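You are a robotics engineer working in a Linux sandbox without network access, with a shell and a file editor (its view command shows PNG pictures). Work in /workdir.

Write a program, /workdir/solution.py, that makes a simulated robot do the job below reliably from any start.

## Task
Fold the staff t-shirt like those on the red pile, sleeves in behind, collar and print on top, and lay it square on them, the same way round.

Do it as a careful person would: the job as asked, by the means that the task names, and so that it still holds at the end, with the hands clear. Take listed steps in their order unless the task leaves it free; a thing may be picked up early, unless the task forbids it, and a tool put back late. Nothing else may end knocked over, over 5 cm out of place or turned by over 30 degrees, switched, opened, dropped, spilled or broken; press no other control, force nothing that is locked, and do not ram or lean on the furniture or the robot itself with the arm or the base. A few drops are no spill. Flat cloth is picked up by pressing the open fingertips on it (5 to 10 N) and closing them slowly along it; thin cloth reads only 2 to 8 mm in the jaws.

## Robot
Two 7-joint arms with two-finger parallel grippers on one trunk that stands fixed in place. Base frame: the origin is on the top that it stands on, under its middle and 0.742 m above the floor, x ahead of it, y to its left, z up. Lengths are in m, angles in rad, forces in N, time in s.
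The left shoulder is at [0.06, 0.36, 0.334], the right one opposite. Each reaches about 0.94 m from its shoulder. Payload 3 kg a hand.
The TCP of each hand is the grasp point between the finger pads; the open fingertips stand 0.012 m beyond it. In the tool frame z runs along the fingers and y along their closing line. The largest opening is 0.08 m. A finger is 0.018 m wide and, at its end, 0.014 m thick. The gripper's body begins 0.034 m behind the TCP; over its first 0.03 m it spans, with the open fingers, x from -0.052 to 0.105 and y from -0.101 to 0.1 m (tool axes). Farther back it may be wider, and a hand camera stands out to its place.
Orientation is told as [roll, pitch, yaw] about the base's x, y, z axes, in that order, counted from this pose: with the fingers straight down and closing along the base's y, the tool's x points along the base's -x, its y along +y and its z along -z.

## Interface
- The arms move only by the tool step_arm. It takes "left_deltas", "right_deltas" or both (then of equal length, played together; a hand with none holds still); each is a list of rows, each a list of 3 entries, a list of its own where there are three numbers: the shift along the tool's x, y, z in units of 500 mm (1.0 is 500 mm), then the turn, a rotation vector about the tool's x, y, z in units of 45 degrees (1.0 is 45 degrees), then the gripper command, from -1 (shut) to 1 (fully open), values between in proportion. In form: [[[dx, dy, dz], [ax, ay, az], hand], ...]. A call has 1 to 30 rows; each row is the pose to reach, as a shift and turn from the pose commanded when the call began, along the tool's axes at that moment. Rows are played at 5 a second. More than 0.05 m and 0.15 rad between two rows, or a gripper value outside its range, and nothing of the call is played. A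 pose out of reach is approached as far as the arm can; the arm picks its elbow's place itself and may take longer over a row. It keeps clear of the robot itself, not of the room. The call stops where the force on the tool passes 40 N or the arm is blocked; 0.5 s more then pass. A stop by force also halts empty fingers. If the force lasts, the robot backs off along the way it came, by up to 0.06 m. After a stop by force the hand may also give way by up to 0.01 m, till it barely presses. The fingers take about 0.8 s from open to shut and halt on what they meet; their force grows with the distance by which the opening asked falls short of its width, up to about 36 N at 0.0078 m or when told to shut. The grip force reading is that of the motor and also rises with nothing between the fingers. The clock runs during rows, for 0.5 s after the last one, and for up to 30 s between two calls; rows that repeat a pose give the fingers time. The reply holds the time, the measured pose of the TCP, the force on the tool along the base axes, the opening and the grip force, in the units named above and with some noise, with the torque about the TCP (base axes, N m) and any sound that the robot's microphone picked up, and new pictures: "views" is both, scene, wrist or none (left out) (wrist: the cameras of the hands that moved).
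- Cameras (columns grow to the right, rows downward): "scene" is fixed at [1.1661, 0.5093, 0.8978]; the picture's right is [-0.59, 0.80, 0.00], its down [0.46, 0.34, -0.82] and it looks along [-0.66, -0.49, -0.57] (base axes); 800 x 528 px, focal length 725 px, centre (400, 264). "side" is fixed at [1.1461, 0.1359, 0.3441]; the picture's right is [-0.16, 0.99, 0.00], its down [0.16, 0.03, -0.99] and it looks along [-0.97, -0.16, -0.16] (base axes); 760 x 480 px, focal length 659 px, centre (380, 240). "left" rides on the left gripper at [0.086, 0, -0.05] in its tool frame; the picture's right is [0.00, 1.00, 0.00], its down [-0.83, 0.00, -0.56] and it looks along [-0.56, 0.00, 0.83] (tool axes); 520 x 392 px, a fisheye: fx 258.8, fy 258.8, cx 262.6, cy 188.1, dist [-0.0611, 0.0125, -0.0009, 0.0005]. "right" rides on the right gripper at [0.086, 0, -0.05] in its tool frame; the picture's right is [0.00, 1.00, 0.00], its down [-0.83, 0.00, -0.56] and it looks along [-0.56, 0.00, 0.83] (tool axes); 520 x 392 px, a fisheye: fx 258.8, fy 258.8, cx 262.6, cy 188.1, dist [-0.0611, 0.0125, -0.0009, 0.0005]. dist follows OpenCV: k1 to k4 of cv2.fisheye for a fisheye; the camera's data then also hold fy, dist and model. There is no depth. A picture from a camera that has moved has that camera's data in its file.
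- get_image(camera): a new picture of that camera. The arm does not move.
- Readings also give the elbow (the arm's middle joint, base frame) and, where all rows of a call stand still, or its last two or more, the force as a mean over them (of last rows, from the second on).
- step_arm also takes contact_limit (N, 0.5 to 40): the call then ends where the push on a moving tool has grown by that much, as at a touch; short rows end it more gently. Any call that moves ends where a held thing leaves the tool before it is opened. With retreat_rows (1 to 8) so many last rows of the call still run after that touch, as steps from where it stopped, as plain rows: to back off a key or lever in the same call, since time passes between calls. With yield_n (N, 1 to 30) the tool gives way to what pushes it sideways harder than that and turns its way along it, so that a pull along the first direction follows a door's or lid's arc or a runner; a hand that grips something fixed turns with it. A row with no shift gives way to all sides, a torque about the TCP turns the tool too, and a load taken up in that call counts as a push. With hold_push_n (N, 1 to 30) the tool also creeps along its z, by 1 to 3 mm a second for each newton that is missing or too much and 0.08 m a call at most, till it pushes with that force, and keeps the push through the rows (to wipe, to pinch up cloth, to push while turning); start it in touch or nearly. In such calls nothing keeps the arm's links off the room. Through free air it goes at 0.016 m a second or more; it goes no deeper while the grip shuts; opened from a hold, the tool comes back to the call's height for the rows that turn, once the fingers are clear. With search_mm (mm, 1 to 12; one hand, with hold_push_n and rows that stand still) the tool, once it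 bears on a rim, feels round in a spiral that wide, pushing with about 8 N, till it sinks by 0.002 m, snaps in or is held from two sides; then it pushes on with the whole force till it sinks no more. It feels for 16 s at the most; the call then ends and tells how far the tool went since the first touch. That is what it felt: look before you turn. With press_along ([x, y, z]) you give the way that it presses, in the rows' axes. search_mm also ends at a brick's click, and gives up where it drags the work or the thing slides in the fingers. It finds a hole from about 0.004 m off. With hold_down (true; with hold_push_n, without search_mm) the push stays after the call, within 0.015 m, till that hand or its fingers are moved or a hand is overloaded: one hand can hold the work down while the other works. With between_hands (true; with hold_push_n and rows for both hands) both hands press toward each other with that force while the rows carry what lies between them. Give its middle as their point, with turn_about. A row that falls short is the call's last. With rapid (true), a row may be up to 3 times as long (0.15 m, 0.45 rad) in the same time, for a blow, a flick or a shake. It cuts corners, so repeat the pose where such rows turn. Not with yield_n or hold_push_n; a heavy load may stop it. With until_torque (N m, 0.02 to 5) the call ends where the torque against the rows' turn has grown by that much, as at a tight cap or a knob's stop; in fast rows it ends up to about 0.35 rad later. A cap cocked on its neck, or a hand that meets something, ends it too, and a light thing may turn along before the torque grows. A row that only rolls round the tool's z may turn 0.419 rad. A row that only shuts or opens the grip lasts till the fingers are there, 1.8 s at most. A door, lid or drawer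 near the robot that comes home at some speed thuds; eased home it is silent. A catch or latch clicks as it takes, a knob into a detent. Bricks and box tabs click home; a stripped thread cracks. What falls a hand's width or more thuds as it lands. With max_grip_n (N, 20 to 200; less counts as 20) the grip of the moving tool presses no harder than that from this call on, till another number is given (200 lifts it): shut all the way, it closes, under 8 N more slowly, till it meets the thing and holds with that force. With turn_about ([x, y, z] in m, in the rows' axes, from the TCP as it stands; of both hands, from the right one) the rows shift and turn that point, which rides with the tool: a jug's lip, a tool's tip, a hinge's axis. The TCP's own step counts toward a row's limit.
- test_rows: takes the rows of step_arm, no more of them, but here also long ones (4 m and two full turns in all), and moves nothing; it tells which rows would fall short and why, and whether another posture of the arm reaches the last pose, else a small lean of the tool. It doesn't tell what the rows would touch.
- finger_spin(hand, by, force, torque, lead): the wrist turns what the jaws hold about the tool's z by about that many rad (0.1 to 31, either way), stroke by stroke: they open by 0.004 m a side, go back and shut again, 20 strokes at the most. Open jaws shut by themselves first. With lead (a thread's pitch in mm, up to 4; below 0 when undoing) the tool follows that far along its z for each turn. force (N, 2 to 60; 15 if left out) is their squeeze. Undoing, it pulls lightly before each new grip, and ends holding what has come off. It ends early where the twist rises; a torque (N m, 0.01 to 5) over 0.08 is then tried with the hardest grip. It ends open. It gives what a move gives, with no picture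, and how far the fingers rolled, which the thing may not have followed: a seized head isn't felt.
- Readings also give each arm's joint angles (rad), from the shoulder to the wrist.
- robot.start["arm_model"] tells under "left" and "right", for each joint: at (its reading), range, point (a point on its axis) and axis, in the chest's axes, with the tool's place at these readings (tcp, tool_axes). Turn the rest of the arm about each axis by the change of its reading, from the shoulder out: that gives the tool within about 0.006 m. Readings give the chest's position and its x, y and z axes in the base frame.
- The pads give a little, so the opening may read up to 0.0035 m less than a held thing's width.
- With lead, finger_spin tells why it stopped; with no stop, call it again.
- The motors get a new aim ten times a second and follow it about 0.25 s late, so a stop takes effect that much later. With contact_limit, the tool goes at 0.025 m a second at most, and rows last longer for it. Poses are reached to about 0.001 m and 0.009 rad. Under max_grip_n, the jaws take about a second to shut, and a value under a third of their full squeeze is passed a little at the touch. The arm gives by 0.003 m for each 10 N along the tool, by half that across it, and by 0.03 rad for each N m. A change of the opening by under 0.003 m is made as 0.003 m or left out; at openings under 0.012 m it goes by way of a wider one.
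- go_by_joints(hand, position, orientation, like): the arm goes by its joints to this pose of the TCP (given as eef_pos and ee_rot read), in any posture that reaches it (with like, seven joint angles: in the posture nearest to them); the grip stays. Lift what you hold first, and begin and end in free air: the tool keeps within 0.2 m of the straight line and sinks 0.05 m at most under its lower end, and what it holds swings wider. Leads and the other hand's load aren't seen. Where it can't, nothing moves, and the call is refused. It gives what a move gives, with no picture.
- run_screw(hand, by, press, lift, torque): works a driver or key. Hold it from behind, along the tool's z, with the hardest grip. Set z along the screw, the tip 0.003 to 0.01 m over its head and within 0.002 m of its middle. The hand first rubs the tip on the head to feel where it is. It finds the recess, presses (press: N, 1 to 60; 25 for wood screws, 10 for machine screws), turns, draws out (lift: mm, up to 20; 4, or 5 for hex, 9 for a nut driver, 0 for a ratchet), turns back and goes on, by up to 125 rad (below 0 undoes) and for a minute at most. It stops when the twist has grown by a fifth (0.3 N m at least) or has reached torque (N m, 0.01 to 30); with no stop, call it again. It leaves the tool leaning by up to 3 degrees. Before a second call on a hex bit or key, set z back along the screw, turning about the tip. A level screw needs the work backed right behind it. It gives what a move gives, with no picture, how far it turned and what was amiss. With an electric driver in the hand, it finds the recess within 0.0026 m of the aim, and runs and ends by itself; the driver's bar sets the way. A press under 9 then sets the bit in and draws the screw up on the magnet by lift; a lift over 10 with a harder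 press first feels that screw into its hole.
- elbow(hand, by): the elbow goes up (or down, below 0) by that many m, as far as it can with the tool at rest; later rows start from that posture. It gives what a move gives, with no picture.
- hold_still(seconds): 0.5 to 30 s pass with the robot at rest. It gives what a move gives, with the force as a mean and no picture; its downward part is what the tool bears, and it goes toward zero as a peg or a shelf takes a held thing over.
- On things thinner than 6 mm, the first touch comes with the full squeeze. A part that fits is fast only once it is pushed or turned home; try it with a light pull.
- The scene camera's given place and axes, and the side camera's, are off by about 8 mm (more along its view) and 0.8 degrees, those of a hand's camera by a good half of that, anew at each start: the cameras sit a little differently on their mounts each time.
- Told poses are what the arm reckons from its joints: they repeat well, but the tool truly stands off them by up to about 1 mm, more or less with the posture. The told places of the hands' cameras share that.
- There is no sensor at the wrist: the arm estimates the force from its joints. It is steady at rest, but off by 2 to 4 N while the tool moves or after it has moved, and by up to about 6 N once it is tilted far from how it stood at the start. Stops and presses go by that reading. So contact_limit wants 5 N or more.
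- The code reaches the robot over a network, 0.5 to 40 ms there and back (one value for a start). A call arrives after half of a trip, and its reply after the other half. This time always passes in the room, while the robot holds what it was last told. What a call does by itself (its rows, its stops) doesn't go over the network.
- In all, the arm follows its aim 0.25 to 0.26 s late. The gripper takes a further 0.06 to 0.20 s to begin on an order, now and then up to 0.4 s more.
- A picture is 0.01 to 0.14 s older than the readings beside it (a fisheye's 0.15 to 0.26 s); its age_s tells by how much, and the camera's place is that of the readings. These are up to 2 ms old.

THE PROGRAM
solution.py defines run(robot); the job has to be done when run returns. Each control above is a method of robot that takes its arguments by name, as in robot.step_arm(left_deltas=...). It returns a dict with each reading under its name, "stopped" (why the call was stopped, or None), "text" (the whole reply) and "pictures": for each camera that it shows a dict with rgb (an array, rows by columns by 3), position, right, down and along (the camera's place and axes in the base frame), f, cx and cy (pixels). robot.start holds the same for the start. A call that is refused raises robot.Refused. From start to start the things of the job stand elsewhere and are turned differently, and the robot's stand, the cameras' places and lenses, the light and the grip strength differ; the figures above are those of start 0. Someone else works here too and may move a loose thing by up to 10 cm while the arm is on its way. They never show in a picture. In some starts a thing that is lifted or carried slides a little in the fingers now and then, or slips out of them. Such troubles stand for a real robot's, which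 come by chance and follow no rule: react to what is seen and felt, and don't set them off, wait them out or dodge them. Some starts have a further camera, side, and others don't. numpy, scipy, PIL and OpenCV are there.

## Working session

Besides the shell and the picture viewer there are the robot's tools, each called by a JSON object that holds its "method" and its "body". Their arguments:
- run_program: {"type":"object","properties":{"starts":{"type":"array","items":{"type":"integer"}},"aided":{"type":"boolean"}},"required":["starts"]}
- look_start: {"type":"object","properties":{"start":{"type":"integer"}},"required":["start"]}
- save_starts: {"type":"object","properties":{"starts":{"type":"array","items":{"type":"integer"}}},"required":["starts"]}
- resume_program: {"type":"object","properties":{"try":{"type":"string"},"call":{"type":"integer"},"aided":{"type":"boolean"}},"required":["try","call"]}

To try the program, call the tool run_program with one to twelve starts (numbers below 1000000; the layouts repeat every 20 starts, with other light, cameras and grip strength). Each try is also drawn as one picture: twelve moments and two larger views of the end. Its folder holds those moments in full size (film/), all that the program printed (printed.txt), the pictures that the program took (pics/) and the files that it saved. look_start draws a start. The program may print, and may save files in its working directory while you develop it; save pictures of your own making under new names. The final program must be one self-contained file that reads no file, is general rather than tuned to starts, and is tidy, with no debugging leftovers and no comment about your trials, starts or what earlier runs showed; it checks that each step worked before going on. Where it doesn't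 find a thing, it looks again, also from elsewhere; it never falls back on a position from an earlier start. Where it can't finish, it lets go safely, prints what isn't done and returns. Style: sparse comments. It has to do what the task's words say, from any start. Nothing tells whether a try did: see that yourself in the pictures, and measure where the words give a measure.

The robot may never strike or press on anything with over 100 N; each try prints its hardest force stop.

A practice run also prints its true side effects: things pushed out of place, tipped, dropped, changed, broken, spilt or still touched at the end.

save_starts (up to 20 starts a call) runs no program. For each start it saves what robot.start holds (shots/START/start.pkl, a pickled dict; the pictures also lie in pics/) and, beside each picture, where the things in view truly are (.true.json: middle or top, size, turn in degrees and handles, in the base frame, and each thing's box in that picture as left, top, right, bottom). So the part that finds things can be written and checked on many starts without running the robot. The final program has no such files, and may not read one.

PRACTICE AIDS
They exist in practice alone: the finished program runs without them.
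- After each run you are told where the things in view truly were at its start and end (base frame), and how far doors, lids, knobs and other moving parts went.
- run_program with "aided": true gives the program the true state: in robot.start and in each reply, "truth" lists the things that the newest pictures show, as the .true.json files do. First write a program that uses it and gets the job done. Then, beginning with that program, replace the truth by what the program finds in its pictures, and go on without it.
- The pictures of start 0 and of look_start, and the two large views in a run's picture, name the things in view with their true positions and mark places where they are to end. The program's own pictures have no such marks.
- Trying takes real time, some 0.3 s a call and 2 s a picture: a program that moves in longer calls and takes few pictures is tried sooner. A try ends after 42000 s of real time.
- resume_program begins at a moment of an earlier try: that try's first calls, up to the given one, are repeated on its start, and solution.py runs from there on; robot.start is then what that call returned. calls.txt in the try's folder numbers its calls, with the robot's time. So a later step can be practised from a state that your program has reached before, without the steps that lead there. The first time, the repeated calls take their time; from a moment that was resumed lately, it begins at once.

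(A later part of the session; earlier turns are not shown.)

View /workdir/v/a.jpg

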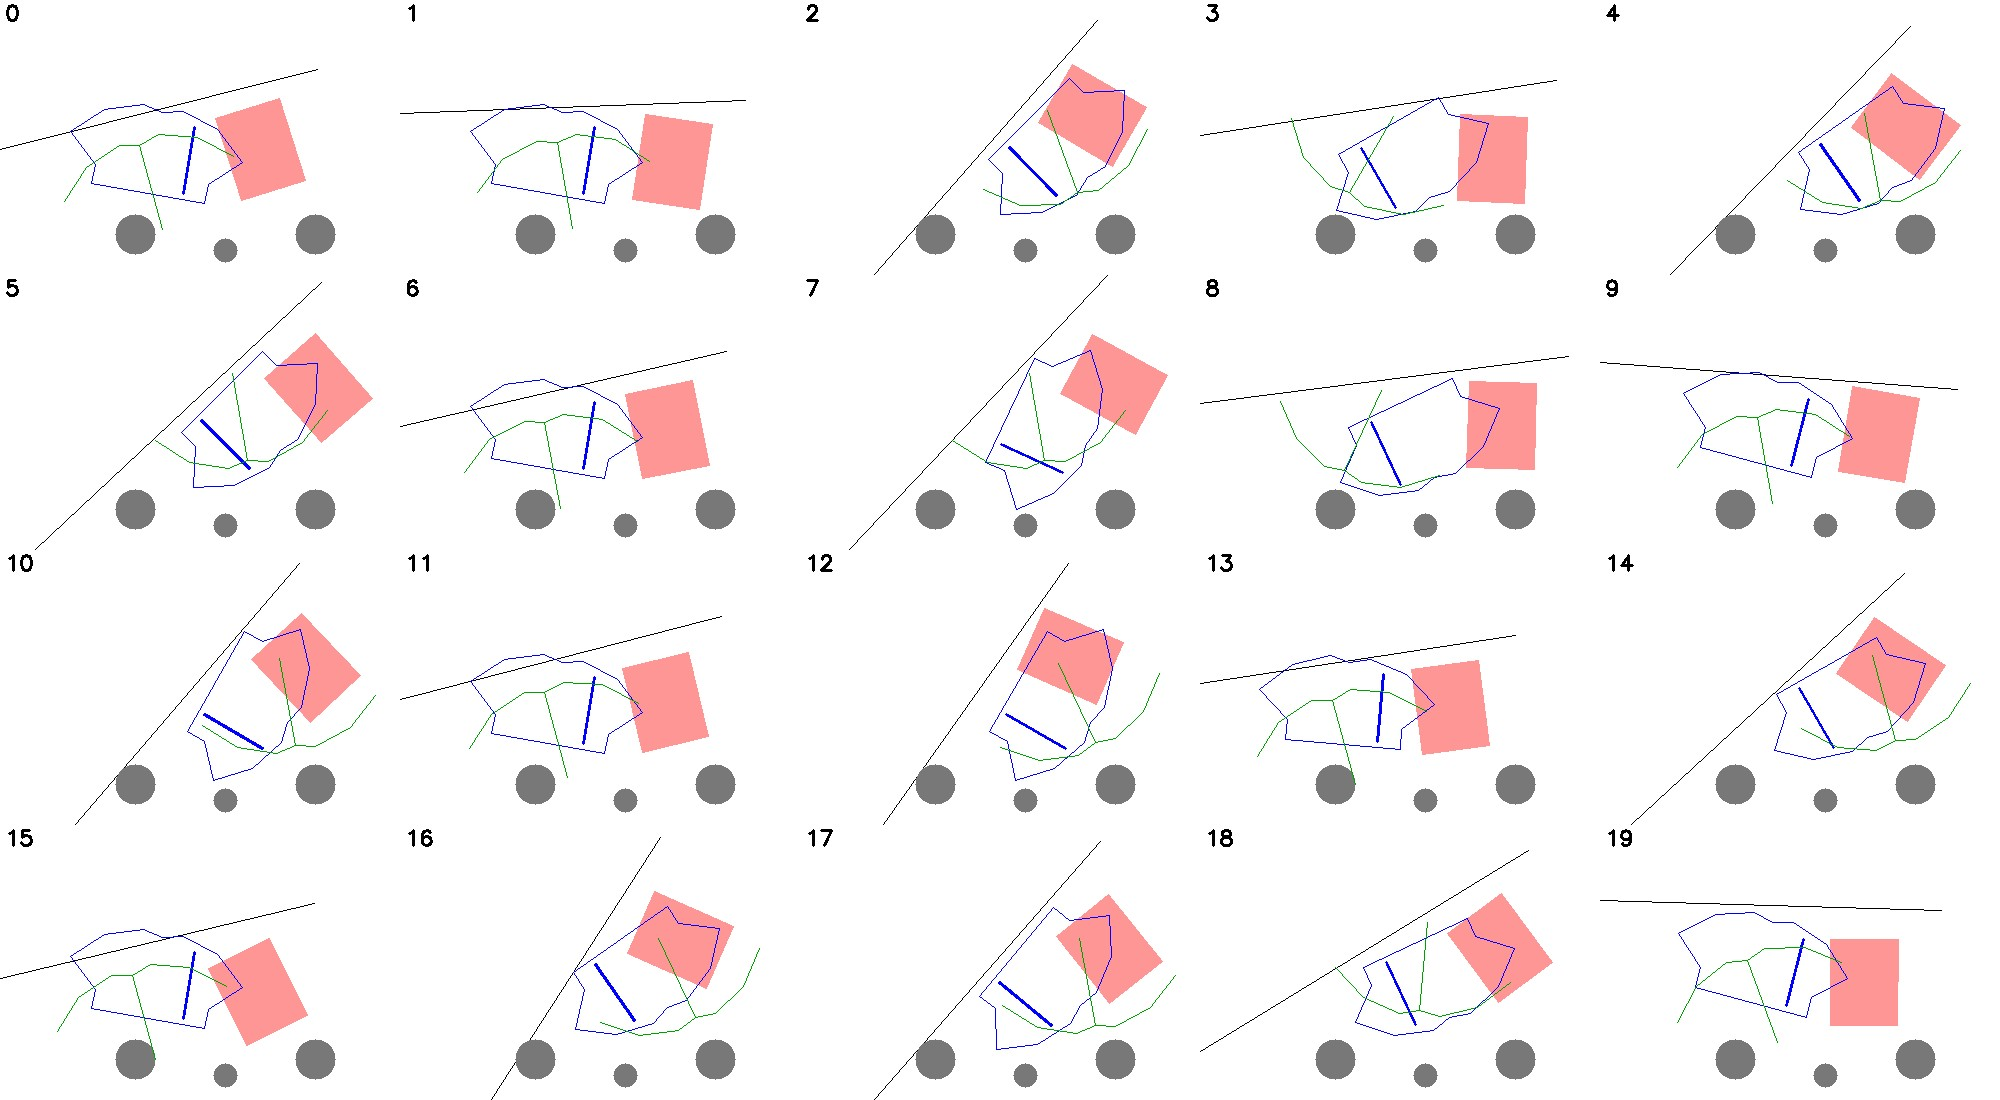

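```bash
cd /workdir && wc -l dev/*.py
```

```text
   14 dev/e1.py
   21 dev/e2.py
   40 dev/e3.py
   99 dev/e4.py
   22 dev/e5.py
  237 dev/e6.py
   25 dev/e7.py
   66 dev/fake.py
    8 dev/jl.py
  253 dev/job.py
  109 dev/lib0.py
   10 dev/mont.py
  156 dev/motion.py
    8 dev/ortho.py
   11 dev/patch.py
   98 dev/plan.py
  217 dev/sight.py
   32 dev/spy.py
   17 dev/t_collar.py
   19 dev/t_plan.py
   14 dev/t_probe.py
   18 dev/t_survey.py
   15 dev/tops.py
   15 dev/tr.py
   35 dev/vis.py
 1559 total
```

```bash
cd /workdir && cat dev/motion.py dev/plan.py
```

```text
from contextlib import suppress

import cv2
import numpy as np
from scipy import ndimage
from scipy.optimize import least_squares
from scipy.spatial.transform import Rotation

HANDS = ("left", "right")
OTHER = {"left": "right", "right": "left"}
SIDE = {"left": 1.0, "right": -1.0}
SHOULDER = {h: np.array([0.06, 0.36 * SIDE[h], 0.334]) for h in HANDS}
UP = np.array([0.0, 0.0, 1.0])
LEVEL = np.array([1.0, 1.0, 0.0])
DOWNWARD = np.diag([-1.0, 1.0, -1.0])
CAMERA_AT = np.array([0.086, 0.0, -0.05])
CAMERA_AXES = np.array([[0, 1, 0], [-0.8268, 0, -0.5625], [-0.5625, 0, 0.8268]]).T
FAST = dict(rapid=True, step=0.07, swing=0.24)


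class Setback(Exception):
    pass


def unit(v):
    v = np.asarray(v, float)
    return v / (np.linalg.norm(v, axis=-1, keepdims=True) + 1e-12)


def length(v):
    return np.linalg.norm(v, axis=-1)


def heading(v):
    return np.arctan2(v[1], v[0])


def toward(angle):
    return np.stack([np.cos(angle), np.sin(angle), np.zeros_like(angle, float)], -1)


def wrap(angle, period=2 * np.pi):
    return (angle + period / 2) % period - period / 2


def excess(x):
    return np.maximum(x, 0)


def spin(rotvec):
    return Rotation.from_rotvec(rotvec).as_matrix()


def down(yaw):
    return spin(yaw * UP) @ DOWNWARD


def bearing(hand, p):
    return heading(p - SHOULDER[hand])


def easy_yaw(hand, p, yaw, period=np.pi):
    middle = bearing(hand, p) - 0.785 * SIDE[hand]
    return middle + wrap(yaw - middle, period)


def yaw_and_tilt(turn):
    tilt = unit(np.cross(-UP, turn[:, 2])) * np.arccos(min(1, -turn[2, 2]))
    return heading(spin(-tilt) @ turn[:, 1]) - np.pi / 2, tilt


def camera_pose(place, target, right):
    along = unit(np.subtract(target, place))
    right = unit(right - along * np.dot(right, along))
    axes = np.stack([right, np.cross(along, right), along], 1)
    turn = Rotation.from_matrix(axes @ CAMERA_AXES.T).as_matrix()
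    return place - turn @ CAMERA_AT, turn


class Arms:
    """Plays steps of the form {hand: (position, orientation, opening)}; None keeps a value."""

    def __init__(self, robot):
        self.robot = robot
        self.reading = robot.start
        self.aim = {h: (*self.measured(h), 0.08 if self.width(h) > 0.02 else 0.0) for h in HANDS}

    def measured(self, hand):
        turn = Rotation.from_euler("xyz", self.reading[hand + "_ee_rot"]).as_matrix()
        return np.array(self.reading[hand + "_eef_pos"]), turn @ DOWNWARD

    def place(self, hand):
        return self.aim[hand][0]

    def width(self, hand):
        return self.reading[hand + "_gripper_width"]

    def track(self, steps, step, swing):
        now = {h: self.aim[h] for h in HANDS if any(h in s for s in steps)}
        track = {h: [] for h in now}
        for s in steps:
            goal, turns, count = {}, {}, s.get("rows", 1)
            for h, old in now.items():
                new = (*s.get(h, ()), None, None, None)
                goal[h] = tuple(o if n is None else n for o, n in zip(old, new))
                turns[h] = Rotation.from_matrix(old[1].T @ goal[h][1]).as_rotvec()
                need = max(length(goal[h][0] - old[0]) / s.get("step", step), length(turns[h]) / swing)
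                count = max(count, int(np.ceil(need)))
            for h, (p, turn, opening) in now.items():
                track[h] += [(p + f * (goal[h][0] - p), turn @ spin(f * turns[h]), goal[h][2])
                             for f in np.arange(1, count + 1) / count]
            now = goal
        return track

    def rows(self, track):
        rows = {}
        for h, poses in track.items():
            p, turn, _ = self.aim[h]
            rows[h + "_deltas"] = [[(turn.T @ (q - p) / 0.5).tolist(),
                                    (Rotation.from_matrix(turn.T @ r).as_rotvec() * 4 / np.pi).tolist(),
                                    opening / 0.04 - 1] for q, r, opening in poses]
        return rows

    def test(self, *steps):
        track = self.track(steps, 9, 1.6)
        return self.robot.test_rows(**self.rows(track))

    def move(self, *steps, step=0.04, swing=0.13, views=None, **options):
        track = self.track(steps, step, swing)
        count = len(next(iter(track.values())))
        for first in range(0, count, 30):
            part = {h: poses[first:first + 30] for h, poses in track.items()}
            if views and first + 30 >= count:
                options["views"] = views
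            self.reading = self.robot.step_arm(**self.rows(part), **options)
            for h, poses in part.items():
                cut = self.reading["stopped"] or h + " hand out of reach" in self.reading["text"]
                self.aim[h] = (*self.measured(h), poses[-1][2]) if cut else poses[-1]
            if self.reading["stopped"]:
                return False
        return all(length(self.place(h) - poses[-1][0]) < 0.03 for h, poses in track.items())

    def raise_elbows(self):
        for h in HANDS:
            p, turn, opening = self.aim[h]
            outward = unit(np.cross(UP, p - 0.207 * turn[:, 2] - SHOULDER[h]))
            if opening == 0.08 and abs(self.reading[h + "_joint angles"][2]) > 1.3:
                way = bearing(h, p)
                roll = SIDE[h] * (easy_yaw(h, p, yaw_and_tilt(turn)[0], 2 * np.pi) - way)
                with suppress(self.robot.Refused):
                    self.reading = self.robot.go_by_joints(
                        hand=h, position=p.tolist(), like=[-SIDE[h] * way, 0, 0, 2, 0, 1.4, roll],
                        orientation=Rotation.from_matrix(turn @ DOWNWARD).as_euler("xyz").tolist())
            elif abs((self.reading[h + "_elbow"] - SHOULDER[h]) @ outward) > 0.11:
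                with suppress(self.robot.Refused):
                    self.reading = self.robot.elbow(hand=h, by=0.2)


CREASE = 0.146
SHOULDER_GRIP = 0.185


def awkward(hand, p):
    """How hard it is for a hand to work above a point: too near or far, or by the mast or the other arm."""
    p, own = p * LEVEL, SHOULDER[hand] * LEVEL
    reach = length(p - own)
    past = own + unit(p - own) * np.clip(-unit(p - own) @ own, 0, reach)[..., None]
    return (0.5 * excess(0.30 - reach) + 3 * excess(0.22 - reach) + 3 * excess(reach - 0.74)
            + 3 * excess(0.21 - length(p)) + 3 * excess(0.14 - length(past))
            + 3 * excess(0.25 - length(p - SHOULDER[OTHER[hand]] * LEVEL)))


def blocked(p):
    return excess(0.075 - length(p * LEVEL)) + sum(excess(0.11 - length((p - s) * LEVEL)) for s in SHOULDER.values())


def choose_site(pile, brink, angles, spots, grips):
    """The best place for the neck. Spots are (along, across, need to be on the table, need to be off the pile)."""
    x, y, angle = (m.ravel() for m in np.meshgrid(np.arange(0.08, 0.62, 0.01), np.arange(-0.28, 0.42, 0.01), angles))
    sites = Frame(np.stack([x, y, np.full_like(x, pile.origin[2])], -1), angle)
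    cost = sum(awkward(hand, sites(along, across)) for hand, along, across in grips)
    for along, across, on_table, off_pile in spots:
        p = sites(along, across)
        over = np.maximum(brink.local(p)[0], -0.1 - brink.local(p)[1])
        cost = cost + on_table * (excess(over + 0.015) + 0.03 * excess(over + 0.1) + blocked(p))
        cost = cost + off_pile * (excess(0.02 - pile_gap(pile, p)) + 0.03 * excess(0.08 - pile_gap(pile, p)))
    best = np.argmin(cost)
    return Frame(sites.origin[best], angle[best]), cost[best]


def halving_site(pile, brink, facing):
    """`facing` is 1 with the collar toward the robot and -1 with the collar away from it."""
    spots = [(along, across, on_table, off_pile) for along in (0.03, 0.19, 0.35) for across, on_table, off_pile in
             ((-0.23, 0.3, 0.15), (-0.12, 1, 1), (0, 2, 2), (0.14, 3, 3), (0.23, 1, 1))]
    spots += [(0, across, 1, 1) for across in (-0.08, 0.08)]
    grips = [(h, along, facing * SIDE[h] * SHOULDER_GRIP) for h in HANDS for along in (0.045, 0.35)]
    grips += [("right", 0.07, CREASE), ("left", 0.32, CREASE)]
    angles = np.arange(-10, 71, 5.0) if facing > 0 else np.arange(140, 206, 5.0)
    return choose_site(pile, brink, np.radians(angles), spots, grips)


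def spreading_site(pile, brink, holder, facing):
    side = facing * SIDE[holder]
    spots = [(along, across, 2, 2) for along in (-0.01, 0.08) for across in np.linspace(-0.24, 0.24, 5)]
    spots += [(0.14 + 0.3 * f, side * (0.31 - 0.4 * f), 0.3, 0) for f in np.linspace(0, 1, 5)]
    grips = [(h, 0.05, facing * SIDE[h] * SHOULDER_GRIP) for h in HANDS] * 2 + [(holder, 0.135, 0.31 * side)]
    return choose_site(pile, brink, np.radians(np.arange(-45, 46, 5.0) + 90 * (1 - facing)), spots, grips)


LIMB_RADII = np.array([0.04, 0.04, 0.04, 0.03, 0.06, 0.065, 0.055, 0.085, 0.07, 0.07, 0.08, 0.07])
PALM = np.array([[-0.052, 0, -0.034], [0.105, 0, -0.034], [0, 0.1, -0.034], [0, -0.1, -0.034]])
TILTS = np.array([(x, y, 0) for x in np.arange(-1.6, 1.61, 0.08) for y in np.arange(-1.6, 1.61, 0.08)
                  if np.hypot(x, y) < 1.62])


def limbs(hand, p, turn):
    """Spheres along an arm with its elbow up, and the distance from its shoulder to its wrist."""
    x, y, z = np.moveaxis(turn, -1, 0)
    shoulder = SHOULDER[hand]
    back = shoulder - (p - 0.207 * z)
    wrist = p - 0.207 * z + 0.088 * unit(back - z * np.sum(back * z, -1, keepdims=True))
    span, way = length(wrist - shoulder), unit(wrist - shoulder)
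    cos = np.clip((span ** 2 - 0.0475) / (0.654 * span), -1, 1)[..., None]
    elbow = shoulder + 0.327 * (cos * way + np.sqrt(1 - cos ** 2) * unit(UP - way * way[..., 2:]))
    spheres = [p - 0.065 * z + s * y for s in (-0.07, 0, 0.07)] + [p - 0.06 * z + 0.086 * x]
    spheres += [p - s * z for s in (0.14, 0.207, 0.25)] + [wrist + s * (elbow - wrist) for s in (0, 0.33, 0.66, 1)]
    return np.stack(spheres + [(elbow + shoulder) / 2], -2), span


def strain(hand, p, turns, pile, other=None):
    spheres, span = limbs(hand, p, turns)
    cost = excess(0.25 - span) + 3 * excess(0.22 - span) + excess(span - 0.68) + 3 * excess(span - 0.71)
    cost += excess(LIMB_RADII + 0.05 - length(spheres * LEVEL)).max(-1)
    for h, shoulder in SHOULDER.items():
        gap = spheres - shoulder
        gap[..., 2] = excess(gap[..., 2])
        cost += excess(LIMB_RADII + 0.11 - length(gap))[..., :7 if h == hand else None].max(-1)
    palm = p + np.swapaxes(turns @ PALM.T, -1, -2)
    floor = pile.origin[2] + PILE_HEIGHT * (pile_gap(pile, palm) < 0.01) if pile else 0
    cost += 5 * excess(floor + 0.018 - palm[..., 2]).max(-1)
    if other is not None:
        gaps = length(spheres[..., None, :] - limbs(OTHER[hand], *other[:2])[0])
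        cost += excess(LIMB_RADII[:, None] + LIMB_RADII + 0.04 - gaps).max((-1, -2))
    return cost


def best_pair(options, pile, standing):
    """From {hand: (position, orientations, their costs)}, the orientations that suit both arms."""
    chosen, poses = {}, {h: None if h in options else standing[h] for h in HANDS}
    for hand in list(options) * len(options):
        p, turns, cost = options[hand]
        chosen[hand] = np.argmin(cost + strain(hand, p, turns, pile, poses[OTHER[hand]]))
        poses[hand] = (p, turns[chosen[hand]])
    return chosen
```

```bash
cd /workdir && cat dev/job.py
```

```text
HANG = np.array([0.38, 0.0, 1.04])
BACK_LENGTH = 0.66
FOLDED_LENGTH = 0.35


class Job:
    def __init__(self, robot):
        self.arms = Arms(robot)
        self.trim = {h: np.zeros(3) for h in HANDS}
        self.table = -0.005
        self.pile = self.brink = None

    def go(self, *steps, **options):
        if not self.arms.move(*steps, **options):
            raise Setback(self.arms.reading["stopped"] or "a pose was out of reach")
        if any(self.arms.aim[h][2] == 0 and self.arms.width(h) < 0.0006 for h in HANDS):
            raise Setback("the shirt is not in the fingers")

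    def route(self, *stations):
        """Steps through stations {hand: (position, yaw, tilt)}, each hand leaning as its arm needs."""
        steps, standing = [], dict(self.arms.aim)
        now = {h: (p, *yaw_and_tilt(turn)) for h, (p, turn, _) in standing.items()}
        leaning = {h: now[h][2] for h in HANDS}
        for station in stations:
            legs = {}
            for h in filter(station.get, HANDS):
                goal = (*station[h], *(None, now[h][1], np.zeros(3))[len(station[h]):])
                legs[h] = [(p, easy_yaw(h, p, yaw, 2 * np.pi), tilt) for p, yaw, tilt in (now[h], goal)]
                now[h] = goal
            count = np.ceil(max(max(length(b[0] - a[0]) / 0.14, abs(b[1] - a[1]) / 0.7, 1) for a, b in legs.values()))
            for f in np.arange(1, count + 1) / count:
                options, tilts = {}, {}
                for h, leg in legs.items():
                    p, yaw, tilt = (a + f * (b - a) for a, b in zip(*leg))
                    tilts[h] = (TILTS + tilt)[length(TILTS + tilt) < 1.7]
                    cost = 0.04 * length(tilts[h] - tilt) ** 2 + 0.01 * (f < 1) * length(tilts[h] - leaning[h]) ** 2
                    options[h] = (p, spin(tilts[h]) @ down(yaw), cost)
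                for h, i in best_pair(options, self.pile, standing).items():
                    standing[h], leaning[h] = (options[h][0], options[h][1][i]), tilts[h][i]
                steps.append({h: standing[h] for h in legs})
        return steps

    def overhead(self, hand, target, height, yaw=None):
        ahead = toward(bearing(hand, target) if yaw is None else yaw)
        reach = (target - SHOULDER[hand]) * LEVEL
        place = target + height * UP - unit(reach) * excess(length(reach) - 0.56)
        p, turn = camera_pose(place, target + 0.12 * height * ahead, np.cross(UP, ahead))
        return (p, *yaw_and_tilt(turn))

    def photograph(self, hands, *steps):
        self.go(*steps, {"rows": 2, **{h: () for h in hands}}, views="both", **FAST)  #dev
        #final self.go(*steps, {"rows": 2, **{h: () for h in hands}}, views="wrist", **FAST)
        return [View(self.arms.reading["pictures"][h], self.trim[h]) for h in hands]

    def look(self, station):
        """Pictures from the hands of a station; any other hand goes aside."""
        rise = {h: (self.arms.place(h) * LEVEL + 0.24 * UP,) for h in HANDS if self.arms.place(h)[2] < 0.2}
        aside = {h: (np.array([0.42, 0.6 * SIDE[h], 0.36]), -0.5 * SIDE[h]) for h in HANDS}
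        steps = self.route(*filter(None, [rise, aside | station]))
        steps[-1] = {h: (*pose, 0.08) for h, pose in steps[-1].items()}
        views = self.photograph(list(station), *steps)
        self.arms.raise_elbows()
        return views

    def pinch(self, grips, opening, slack=0.15, inward=0.0):
        """Pinch up cloth at {hand: (point, yaw)}; a hand leans only about its closing line."""
        twist, tilt = (m.ravel() for m in np.meshgrid(np.linspace(-slack, slack, 13), np.linspace(-0.64, 0.64, 33)))
        options = {}
        for h, (p, yaw) in grips.items():
            turns = spin((yaw + twist)[:, None] * UP) @ DOWNWARD @ spin(tilt[:, None] * [0, 1, 0])
            wound = excess(abs(wrap(yaw + twist - bearing(h, p) + 0.785 * SIDE[h])) - 2.3)
            options[h] = (p + 0.016 * UP, turns, 0.1 * tilt ** 2 + 0.02 * (twist / slack) ** 2 + 0.2 * wound)
        chosen = best_pair(options, self.pile, self.arms.aim)
        turns = {h: options[h][1][i] for h, i in chosen.items()}
        spots = {h: grips[h][0] - 0.006 * turns[h][:, 2] * LEVEL + inward * abs(twist[i]) for h, i in chosen.items()}
        log('pinch',{h:(np.round(spots[h],3).tolist(),*np.round([grips[h][1],twist[i],tilt[i],strain(h,options[h][0],turns[h],self.pile)],2).tolist()) for h,i in chosen.items()})  #dev
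        self.go(*self.route({h: (spots[h] + 0.15 * UP, *yaw_and_tilt(turns[h])) for h in grips}),
                {h: (spots[h] + 0.075 * UP, turns[h], opening) for h in grips},
                {"step": 0.012, **{h: (spots[h] + 0.028 * UP,) for h in grips}}, **FAST)
        for h in grips:
            self.arms.move({h: (spots[h] - 0.012 * UP,)}, step=0.004, contact_limit=5)
        self.go({h: (None, None, 0.0) for h in grips}, views='both')  #dev
        #final self.go({h: (None, None, 0.0) for h in grips})

    def survey(self):
        views = self.look({"left": self.overhead("left", np.array([0.5, 0.3, 0]), 0.58),
                           "right": self.overhead("right", np.array([0.4, -0.14, 0]), 0.62)})
        self.pile, _ = find_pile(views, self.table)
        self.brink = find_brink(views, self.pile)
        return loose_cloth(views, self.pile)

    def measure_pile(self):
        """Seen from two opposite ways, the print also shows how far each camera sits off its told place."""
        target = self.pile(0.03, 0, PILE_HEIGHT)
        views = [self.look({"right": self.overhead("right", target, 0.44, bearing("right", target) + turn)})[0]
                 for turn in (-0.6, np.pi - 0.6)]
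        views += self.look({"left": self.overhead("left", self.pile(0.07), 0.48)})
        marks = [find_print(*plan_view([v], self.table + PILE_HEIGHT)) for v in views]
        for h, i in (("right", 0), ("left", 2)):
            self.trim[h] += ((marks[0] + marks[1]) / 2 - marks[i]) @ views[i].axes
        piles = [find_pile([View(v.camera, self.trim["right"])], self.table) for v in views[:2]]
        log('trim',self.trim,*[(p.origin.round(4),round(np.degrees(p.angle),1),f) for p,f in piles])  #dev
        self.pile = Frame((piles[0][0].origin + piles[1][0].origin) / 2, heading(piles[0][0].a + piles[1][0].a))

    def lift_by_tip(self, hand, heap):
        tip, out = tips(heap)[0]
        heap = loose_cloth(self.look({hand: self.overhead(hand, tip - 0.03 * out, 0.42)}), self.pile)
        tip, out = min(tips(heap), key=lambda t: length(t[0] - tip))
        spot = GRID[heap][length(GRID[heap] - tip) < 0.04].mean(0) + self.table * UP
        self.pinch({hand: (spot, heading(-out))}, 0.06, slack=1.1)
        self.table = self.pile.origin[2] = self.arms.place(hand)[2] - 0.0165
        middle, way = GRID[heap].mean(0), bearing(hand, HANG)
        yaw = way - 2.7 * SIDE[hand]
        self.go(*self.route({hand: ((spot + middle) / 2 + 0.25 * UP,)}, {hand: (middle + 0.65 * UP, yaw)},
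                            {hand: (HANG, yaw, 1.45 * toward(way - np.pi / 2))}), **FAST)

    def take_lowest(self, hand):
        views, eye = [], HANG * LEVEL + 0.22 * UP
        for way in toward(-SIDE[hand] * np.radians([92, 148, 120])):
            views += self.photograph([hand], {hand: camera_pose(eye - 0.3 * way, eye + 0.065 * UP, np.cross(UP, way))})
        corner = lowest_corner(views, HANG)
        log('corner',corner)  #dev
        if corner is None:
            raise Setback("no hanging corner in view")
        turn, spot = spin(1.6 * np.cross(way, UP)) @ down(heading(way)), corner + 0.024 * UP
        self.go({hand: (spot - 0.11 * way, turn, 0.08)}, {hand: (spot + 0.008 * way,), "step": 0.025}, **FAST)
        self.go({hand: (None, None, 0.0)})

    def spread(self, holder, facing):
        """Held by a sleeve and the opposite hem corner, the shirt is unrolled onto the table, shoulders first."""
        taker, side = OTHER[holder], facing * SIDE[holder]
        site, _ = spreading_site(self.pile, self.brink, holder, facing)
        run = Frame(site.origin, site.angle + 0.3 * side)
        ends = np.arange(0.26, 0.48, 0.02)
        hem, sleeve = run(ends, -0.32 * side), run(0.19, 0.26 * side)
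        far = ends[np.argmin(awkward(taker, hem) + excess(self.brink.local(hem)[0] + 0.02) - 0.3 * ends
                             + blocked(hem + np.linspace(0, 1, 9)[:, None, None] * (sleeve - hem)).max(0))]
        log('spread',site.origin,np.degrees(site.angle),far)  #dev

        def hold(*places):
            return {h: (run(along, side * across, up), run.angle - facing * SIDE[h] * np.pi / 2)
                    for h, (along, across, up) in zip((holder, taker), places)}

        self.go(*self.route(hold((0.05, 0.33, 0.58), (0.05, -0.33, 0.64)), hold((-0.06, 0.25, 0.3), (-0.06, -VAR['w'], 0.7))), **FAST)
        self.arms.raise_elbows()
        self.go({"rows": 3, holder: ()}, views='scene')  #dev
        self.go(*self.route(hold((0.19, 0.26, 0.04), (0.19, -0.29, 0.44))), step=0.035, views='scene')
        self.go(*self.route(hold((0.19, 0.26, 0.04), (far, -0.32, 0.58 - far)), hold((0.19, 0.26, 0.04), (far + 0.01, -0.33, 0.11))), step=0.045, views='scene')
        self.go({h: (None, None, 0.08) for h in HANDS})
        return site

    def look_at(self, target):
        hand = min(HANDS, key=lambda h: abs(length((target - SHOULDER[h]) * LEVEL) - 0.4))
        return self.look({hand: self.overhead(hand, target, 0.46)})

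    def take_shoulders(self, site, facing):
        neck, edges = find_collar(loose_cloth(self.look_at(site(0.05)), self.pile), site, 0.08)
        if neck is None:
            raise Setback("the collar does not lie open")
        log('neck',neck.origin,np.degrees(neck.angle),np.array(site.local(neck.origin)))  #dev
        grips = {}
        for h, edge, side in zip(HANDS[::facing], edges, (1, -1)):
            i = round(VAR['d'] / CELL)
            inward = heading(edge[i + 6] - edge[i - 12]) - side * np.pi / 2
            grips[h] = (edge[i] + 0.02 * toward(inward) + self.table * UP, inward + np.pi * (h == "left" or facing < 0))
        self.pinch(grips, 0.05, slack=0.7, inward=0.022 * neck.a)
        return neck

    def halve(self, neck, facing):
        """Hanging by its shoulders, the shirt is laid down hem first and then back over itself."""
        site, _ = halving_site(self.pile, self.brink, facing)
        half, level = 0.055 + 0.94 * VAR['d'], 0.003 + 0.34 * VAR['d']
        drop, hem = BACK_LENGTH - level + 0.012, 2 * FOLDED_LENGTH - BACK_LENGTH
        log('halve',site.origin,np.degrees(site.angle),half,drop)  #dev

        def hold(along, up, tilt=0.0):
            return {h: (site(along, facing * SIDE[h] * half, up), site.angle + np.pi * (h == "left" or facing < 0),
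                        -tilt * site.l) for h in HANDS}

        rise = {h: (self.arms.place(h) + 0.25 * UP + 0.1 * neck.a,) for h in HANDS}
        self.go(*self.route(rise, hold(0.12, drop + 0.08)), **FAST)
        self.go(*self.route(hold(hem - 0.01, drop + 0.06)), {"rows": 5}, views='both')
        self.arms.raise_elbows()
        self.go(*self.route(hold(hem, drop + 0.01), hold(hem + 0.14, drop - 0.10), hold(0.385, drop - 0.31)), step=0.03, views='scene')
        end = hold(level, 0.025, 0.3)
        for p, _, _ in end.values():
            p[2] += np.interp(pile_gap(self.pile, p), [0.04, 0.12, 0.14], [PILE_HEIGHT + 0.008, 0.012, 0])
        self.go(*self.route(hold(0.2, VAR['arc'])), step=0.03, views='scene')
        self.go(*self.route(end), step=0.03, views='scene')
        self.go({h: (None, None, 0.04) for h in HANDS})
        return site

    def take_crease(self, site):
        views = self.look_at(site(0.17, 0.03))
        cloth, ink = plan_view(views, self.table + 0.012)
        neck, _ = find_collar(loose_cloth(views, self.pile), site, 0.02)
        origin = (neck or site).origin
        middle = find_print(cloth, ink * (length((GRID - site(0.24)) * LEVEL) < 0.11))
        if middle is None:
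            raise Setback("the print is not on top")
        shirt = Frame(origin, heading(middle - origin))
        fold = 0.15 + np.nanmedian(run_out(cloth, shirt(0.15, CREASE + np.linspace(-0.02, 0.02, 5)), shirt.a, 0.28))
        log('crease',bool(neck),shirt.origin,np.degrees(shirt.angle),np.array(site.local(origin)),fold,0.15+run_out(cloth, shirt(0.15, [-.14,0,.14]), shirt.a, 0.28),shirt.local(middle)[0])  #dev
        near = np.clip(2 * fold - BACK_LENGTH + 0.035, 0.04, 0.11)
        self.pinch({"right": (shirt(near, CREASE), shirt.angle), "left": (shirt(fold - 0.03, CREASE), shirt.angle + np.pi)}, VAR['ro'])
        return shirt, fold

    def lay_on_pile(self, shirt, fold):
        """Hanging by one crease, the shirt tucks its far side under as it is laid out and back."""
        pile = self.pile
        along = {h: shirt.local(self.arms.place(h))[0] - fold / 2 for h in HANDS}
        start, turn = shirt(fold / 2), wrap(pile.angle - shirt.angle + 1) - 1

        def hold(across, up, tilt=0.0, share=1.0):
            f = Frame(start + share * (pile(0.003) - start), shirt.angle + share * turn)
            station = {h: (f(along[h], across, PILE_HEIGHT + up), f.angle + np.pi * (h == "left"), -tilt * f.a) for h in HANDS}
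            for h, (p, _, _) in station.items():
                while length(p - SHOULDER[h]) > 0.925:
                    p += 0.003 * unit((SHOULDER[h] - p) @ f.l * f.l)
            return station

        self.go(*self.route(hold(CREASE - 0.01, 0.06, share=0), hold(0.0, 0.3, share=0)), views='scene')
        self.go(*self.route(*[hold(0.03 + 0.09 * s, 0.54, share=s) for s in np.linspace(0.15, 1, 2 + int(abs(turn) / 0.4))]), {"rows": 5}, views='both')
        self.arms.raise_elbows()
        self.arms.robot.get_image(camera='side') if 'side' in self.arms.robot.start['pictures'] else 0  #dev
        self.go(*self.route(hold(0.10, 0.51), hold(-0.15, 0.295)), step=0.025, views='scene')
        self.go(*self.route(hold(0.015, 0.135, 0.3), hold(0.135, 0.03, 0.5)), step=0.025, views='both')
        self.go({h: (None, None, 0.035) for h in HANDS})
        self.go({h: (self.arms.place(h) - 0.07 * self.arms.aim[h][1][:, 2],) for h in HANDS}, step=0.02)
        self.look({"right": self.overhead("right", pile.origin, 0.5)})
        self.arms.robot.get_image(camera='side') if 'side' in self.arms.robot.start['pictures'] else 0  #dev


VAR={}  #dev
XS=[(.36,.183),(.405,.124),(.311,.008),(.412,.079),(.311,-.072),(.421,-.047),(.391,.128),(.398,-.067),(.376,.064),(.424,.104),(.314,.011),(.383,.114),(.333,.055),(.396,.184),(.352,.025),(.374,.199),(.303,.069),(.3,-.039),(.444,.007),(.495,.132)]  #dev
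def run(robot):
    n=int(np.argmin(length(np.array(XS)-robot.shirt['centre'][:2])))
    facing,d,w,arc,ro={6:(-1,.125,.26,.21,.05),9:(-1,.11,.3,.15,.06),13:(-1,.125,.3,.21,.05),15:(1,.125,.26,.21,.05),8:(1,.11,.3,.21,.06),
       5:(1,.125,.26,.21,.05),7:(1,.11,.3,.15,.06),4:(1,.11,.26,.21,.05),12:(1,.125,.3,.21,.06),17:(1,.125,.26,.15,.05),14:(1,.125,.3,.21,.05),16:(1,.11,.26,.21,.06)}.get(n,(1,.125,.28,.21,.05))
    VAR.update(d=d,w=w,arc=arc,ro=ro); log(n,facing,VAR)
    job = Job(robot)
    heap = job.survey()
    job.measure_pile()
    holder = "left" if facing > 0 else "right"
    job.lift_by_tip(holder, heap)
    job.take_lowest(OTHER[holder])
    site = job.spread(holder, facing)
    site = job.halve(job.take_shoulders(site, facing), facing)
    job.lay_on_pile(*job.take_crease(site))
    if n==8:
        job.arms.move({'left':(np.array([1.0,.5,.4]),)},**FAST); robot.step_arm(left_deltas=[[[0,0,0],[0,0,0],1]])
```

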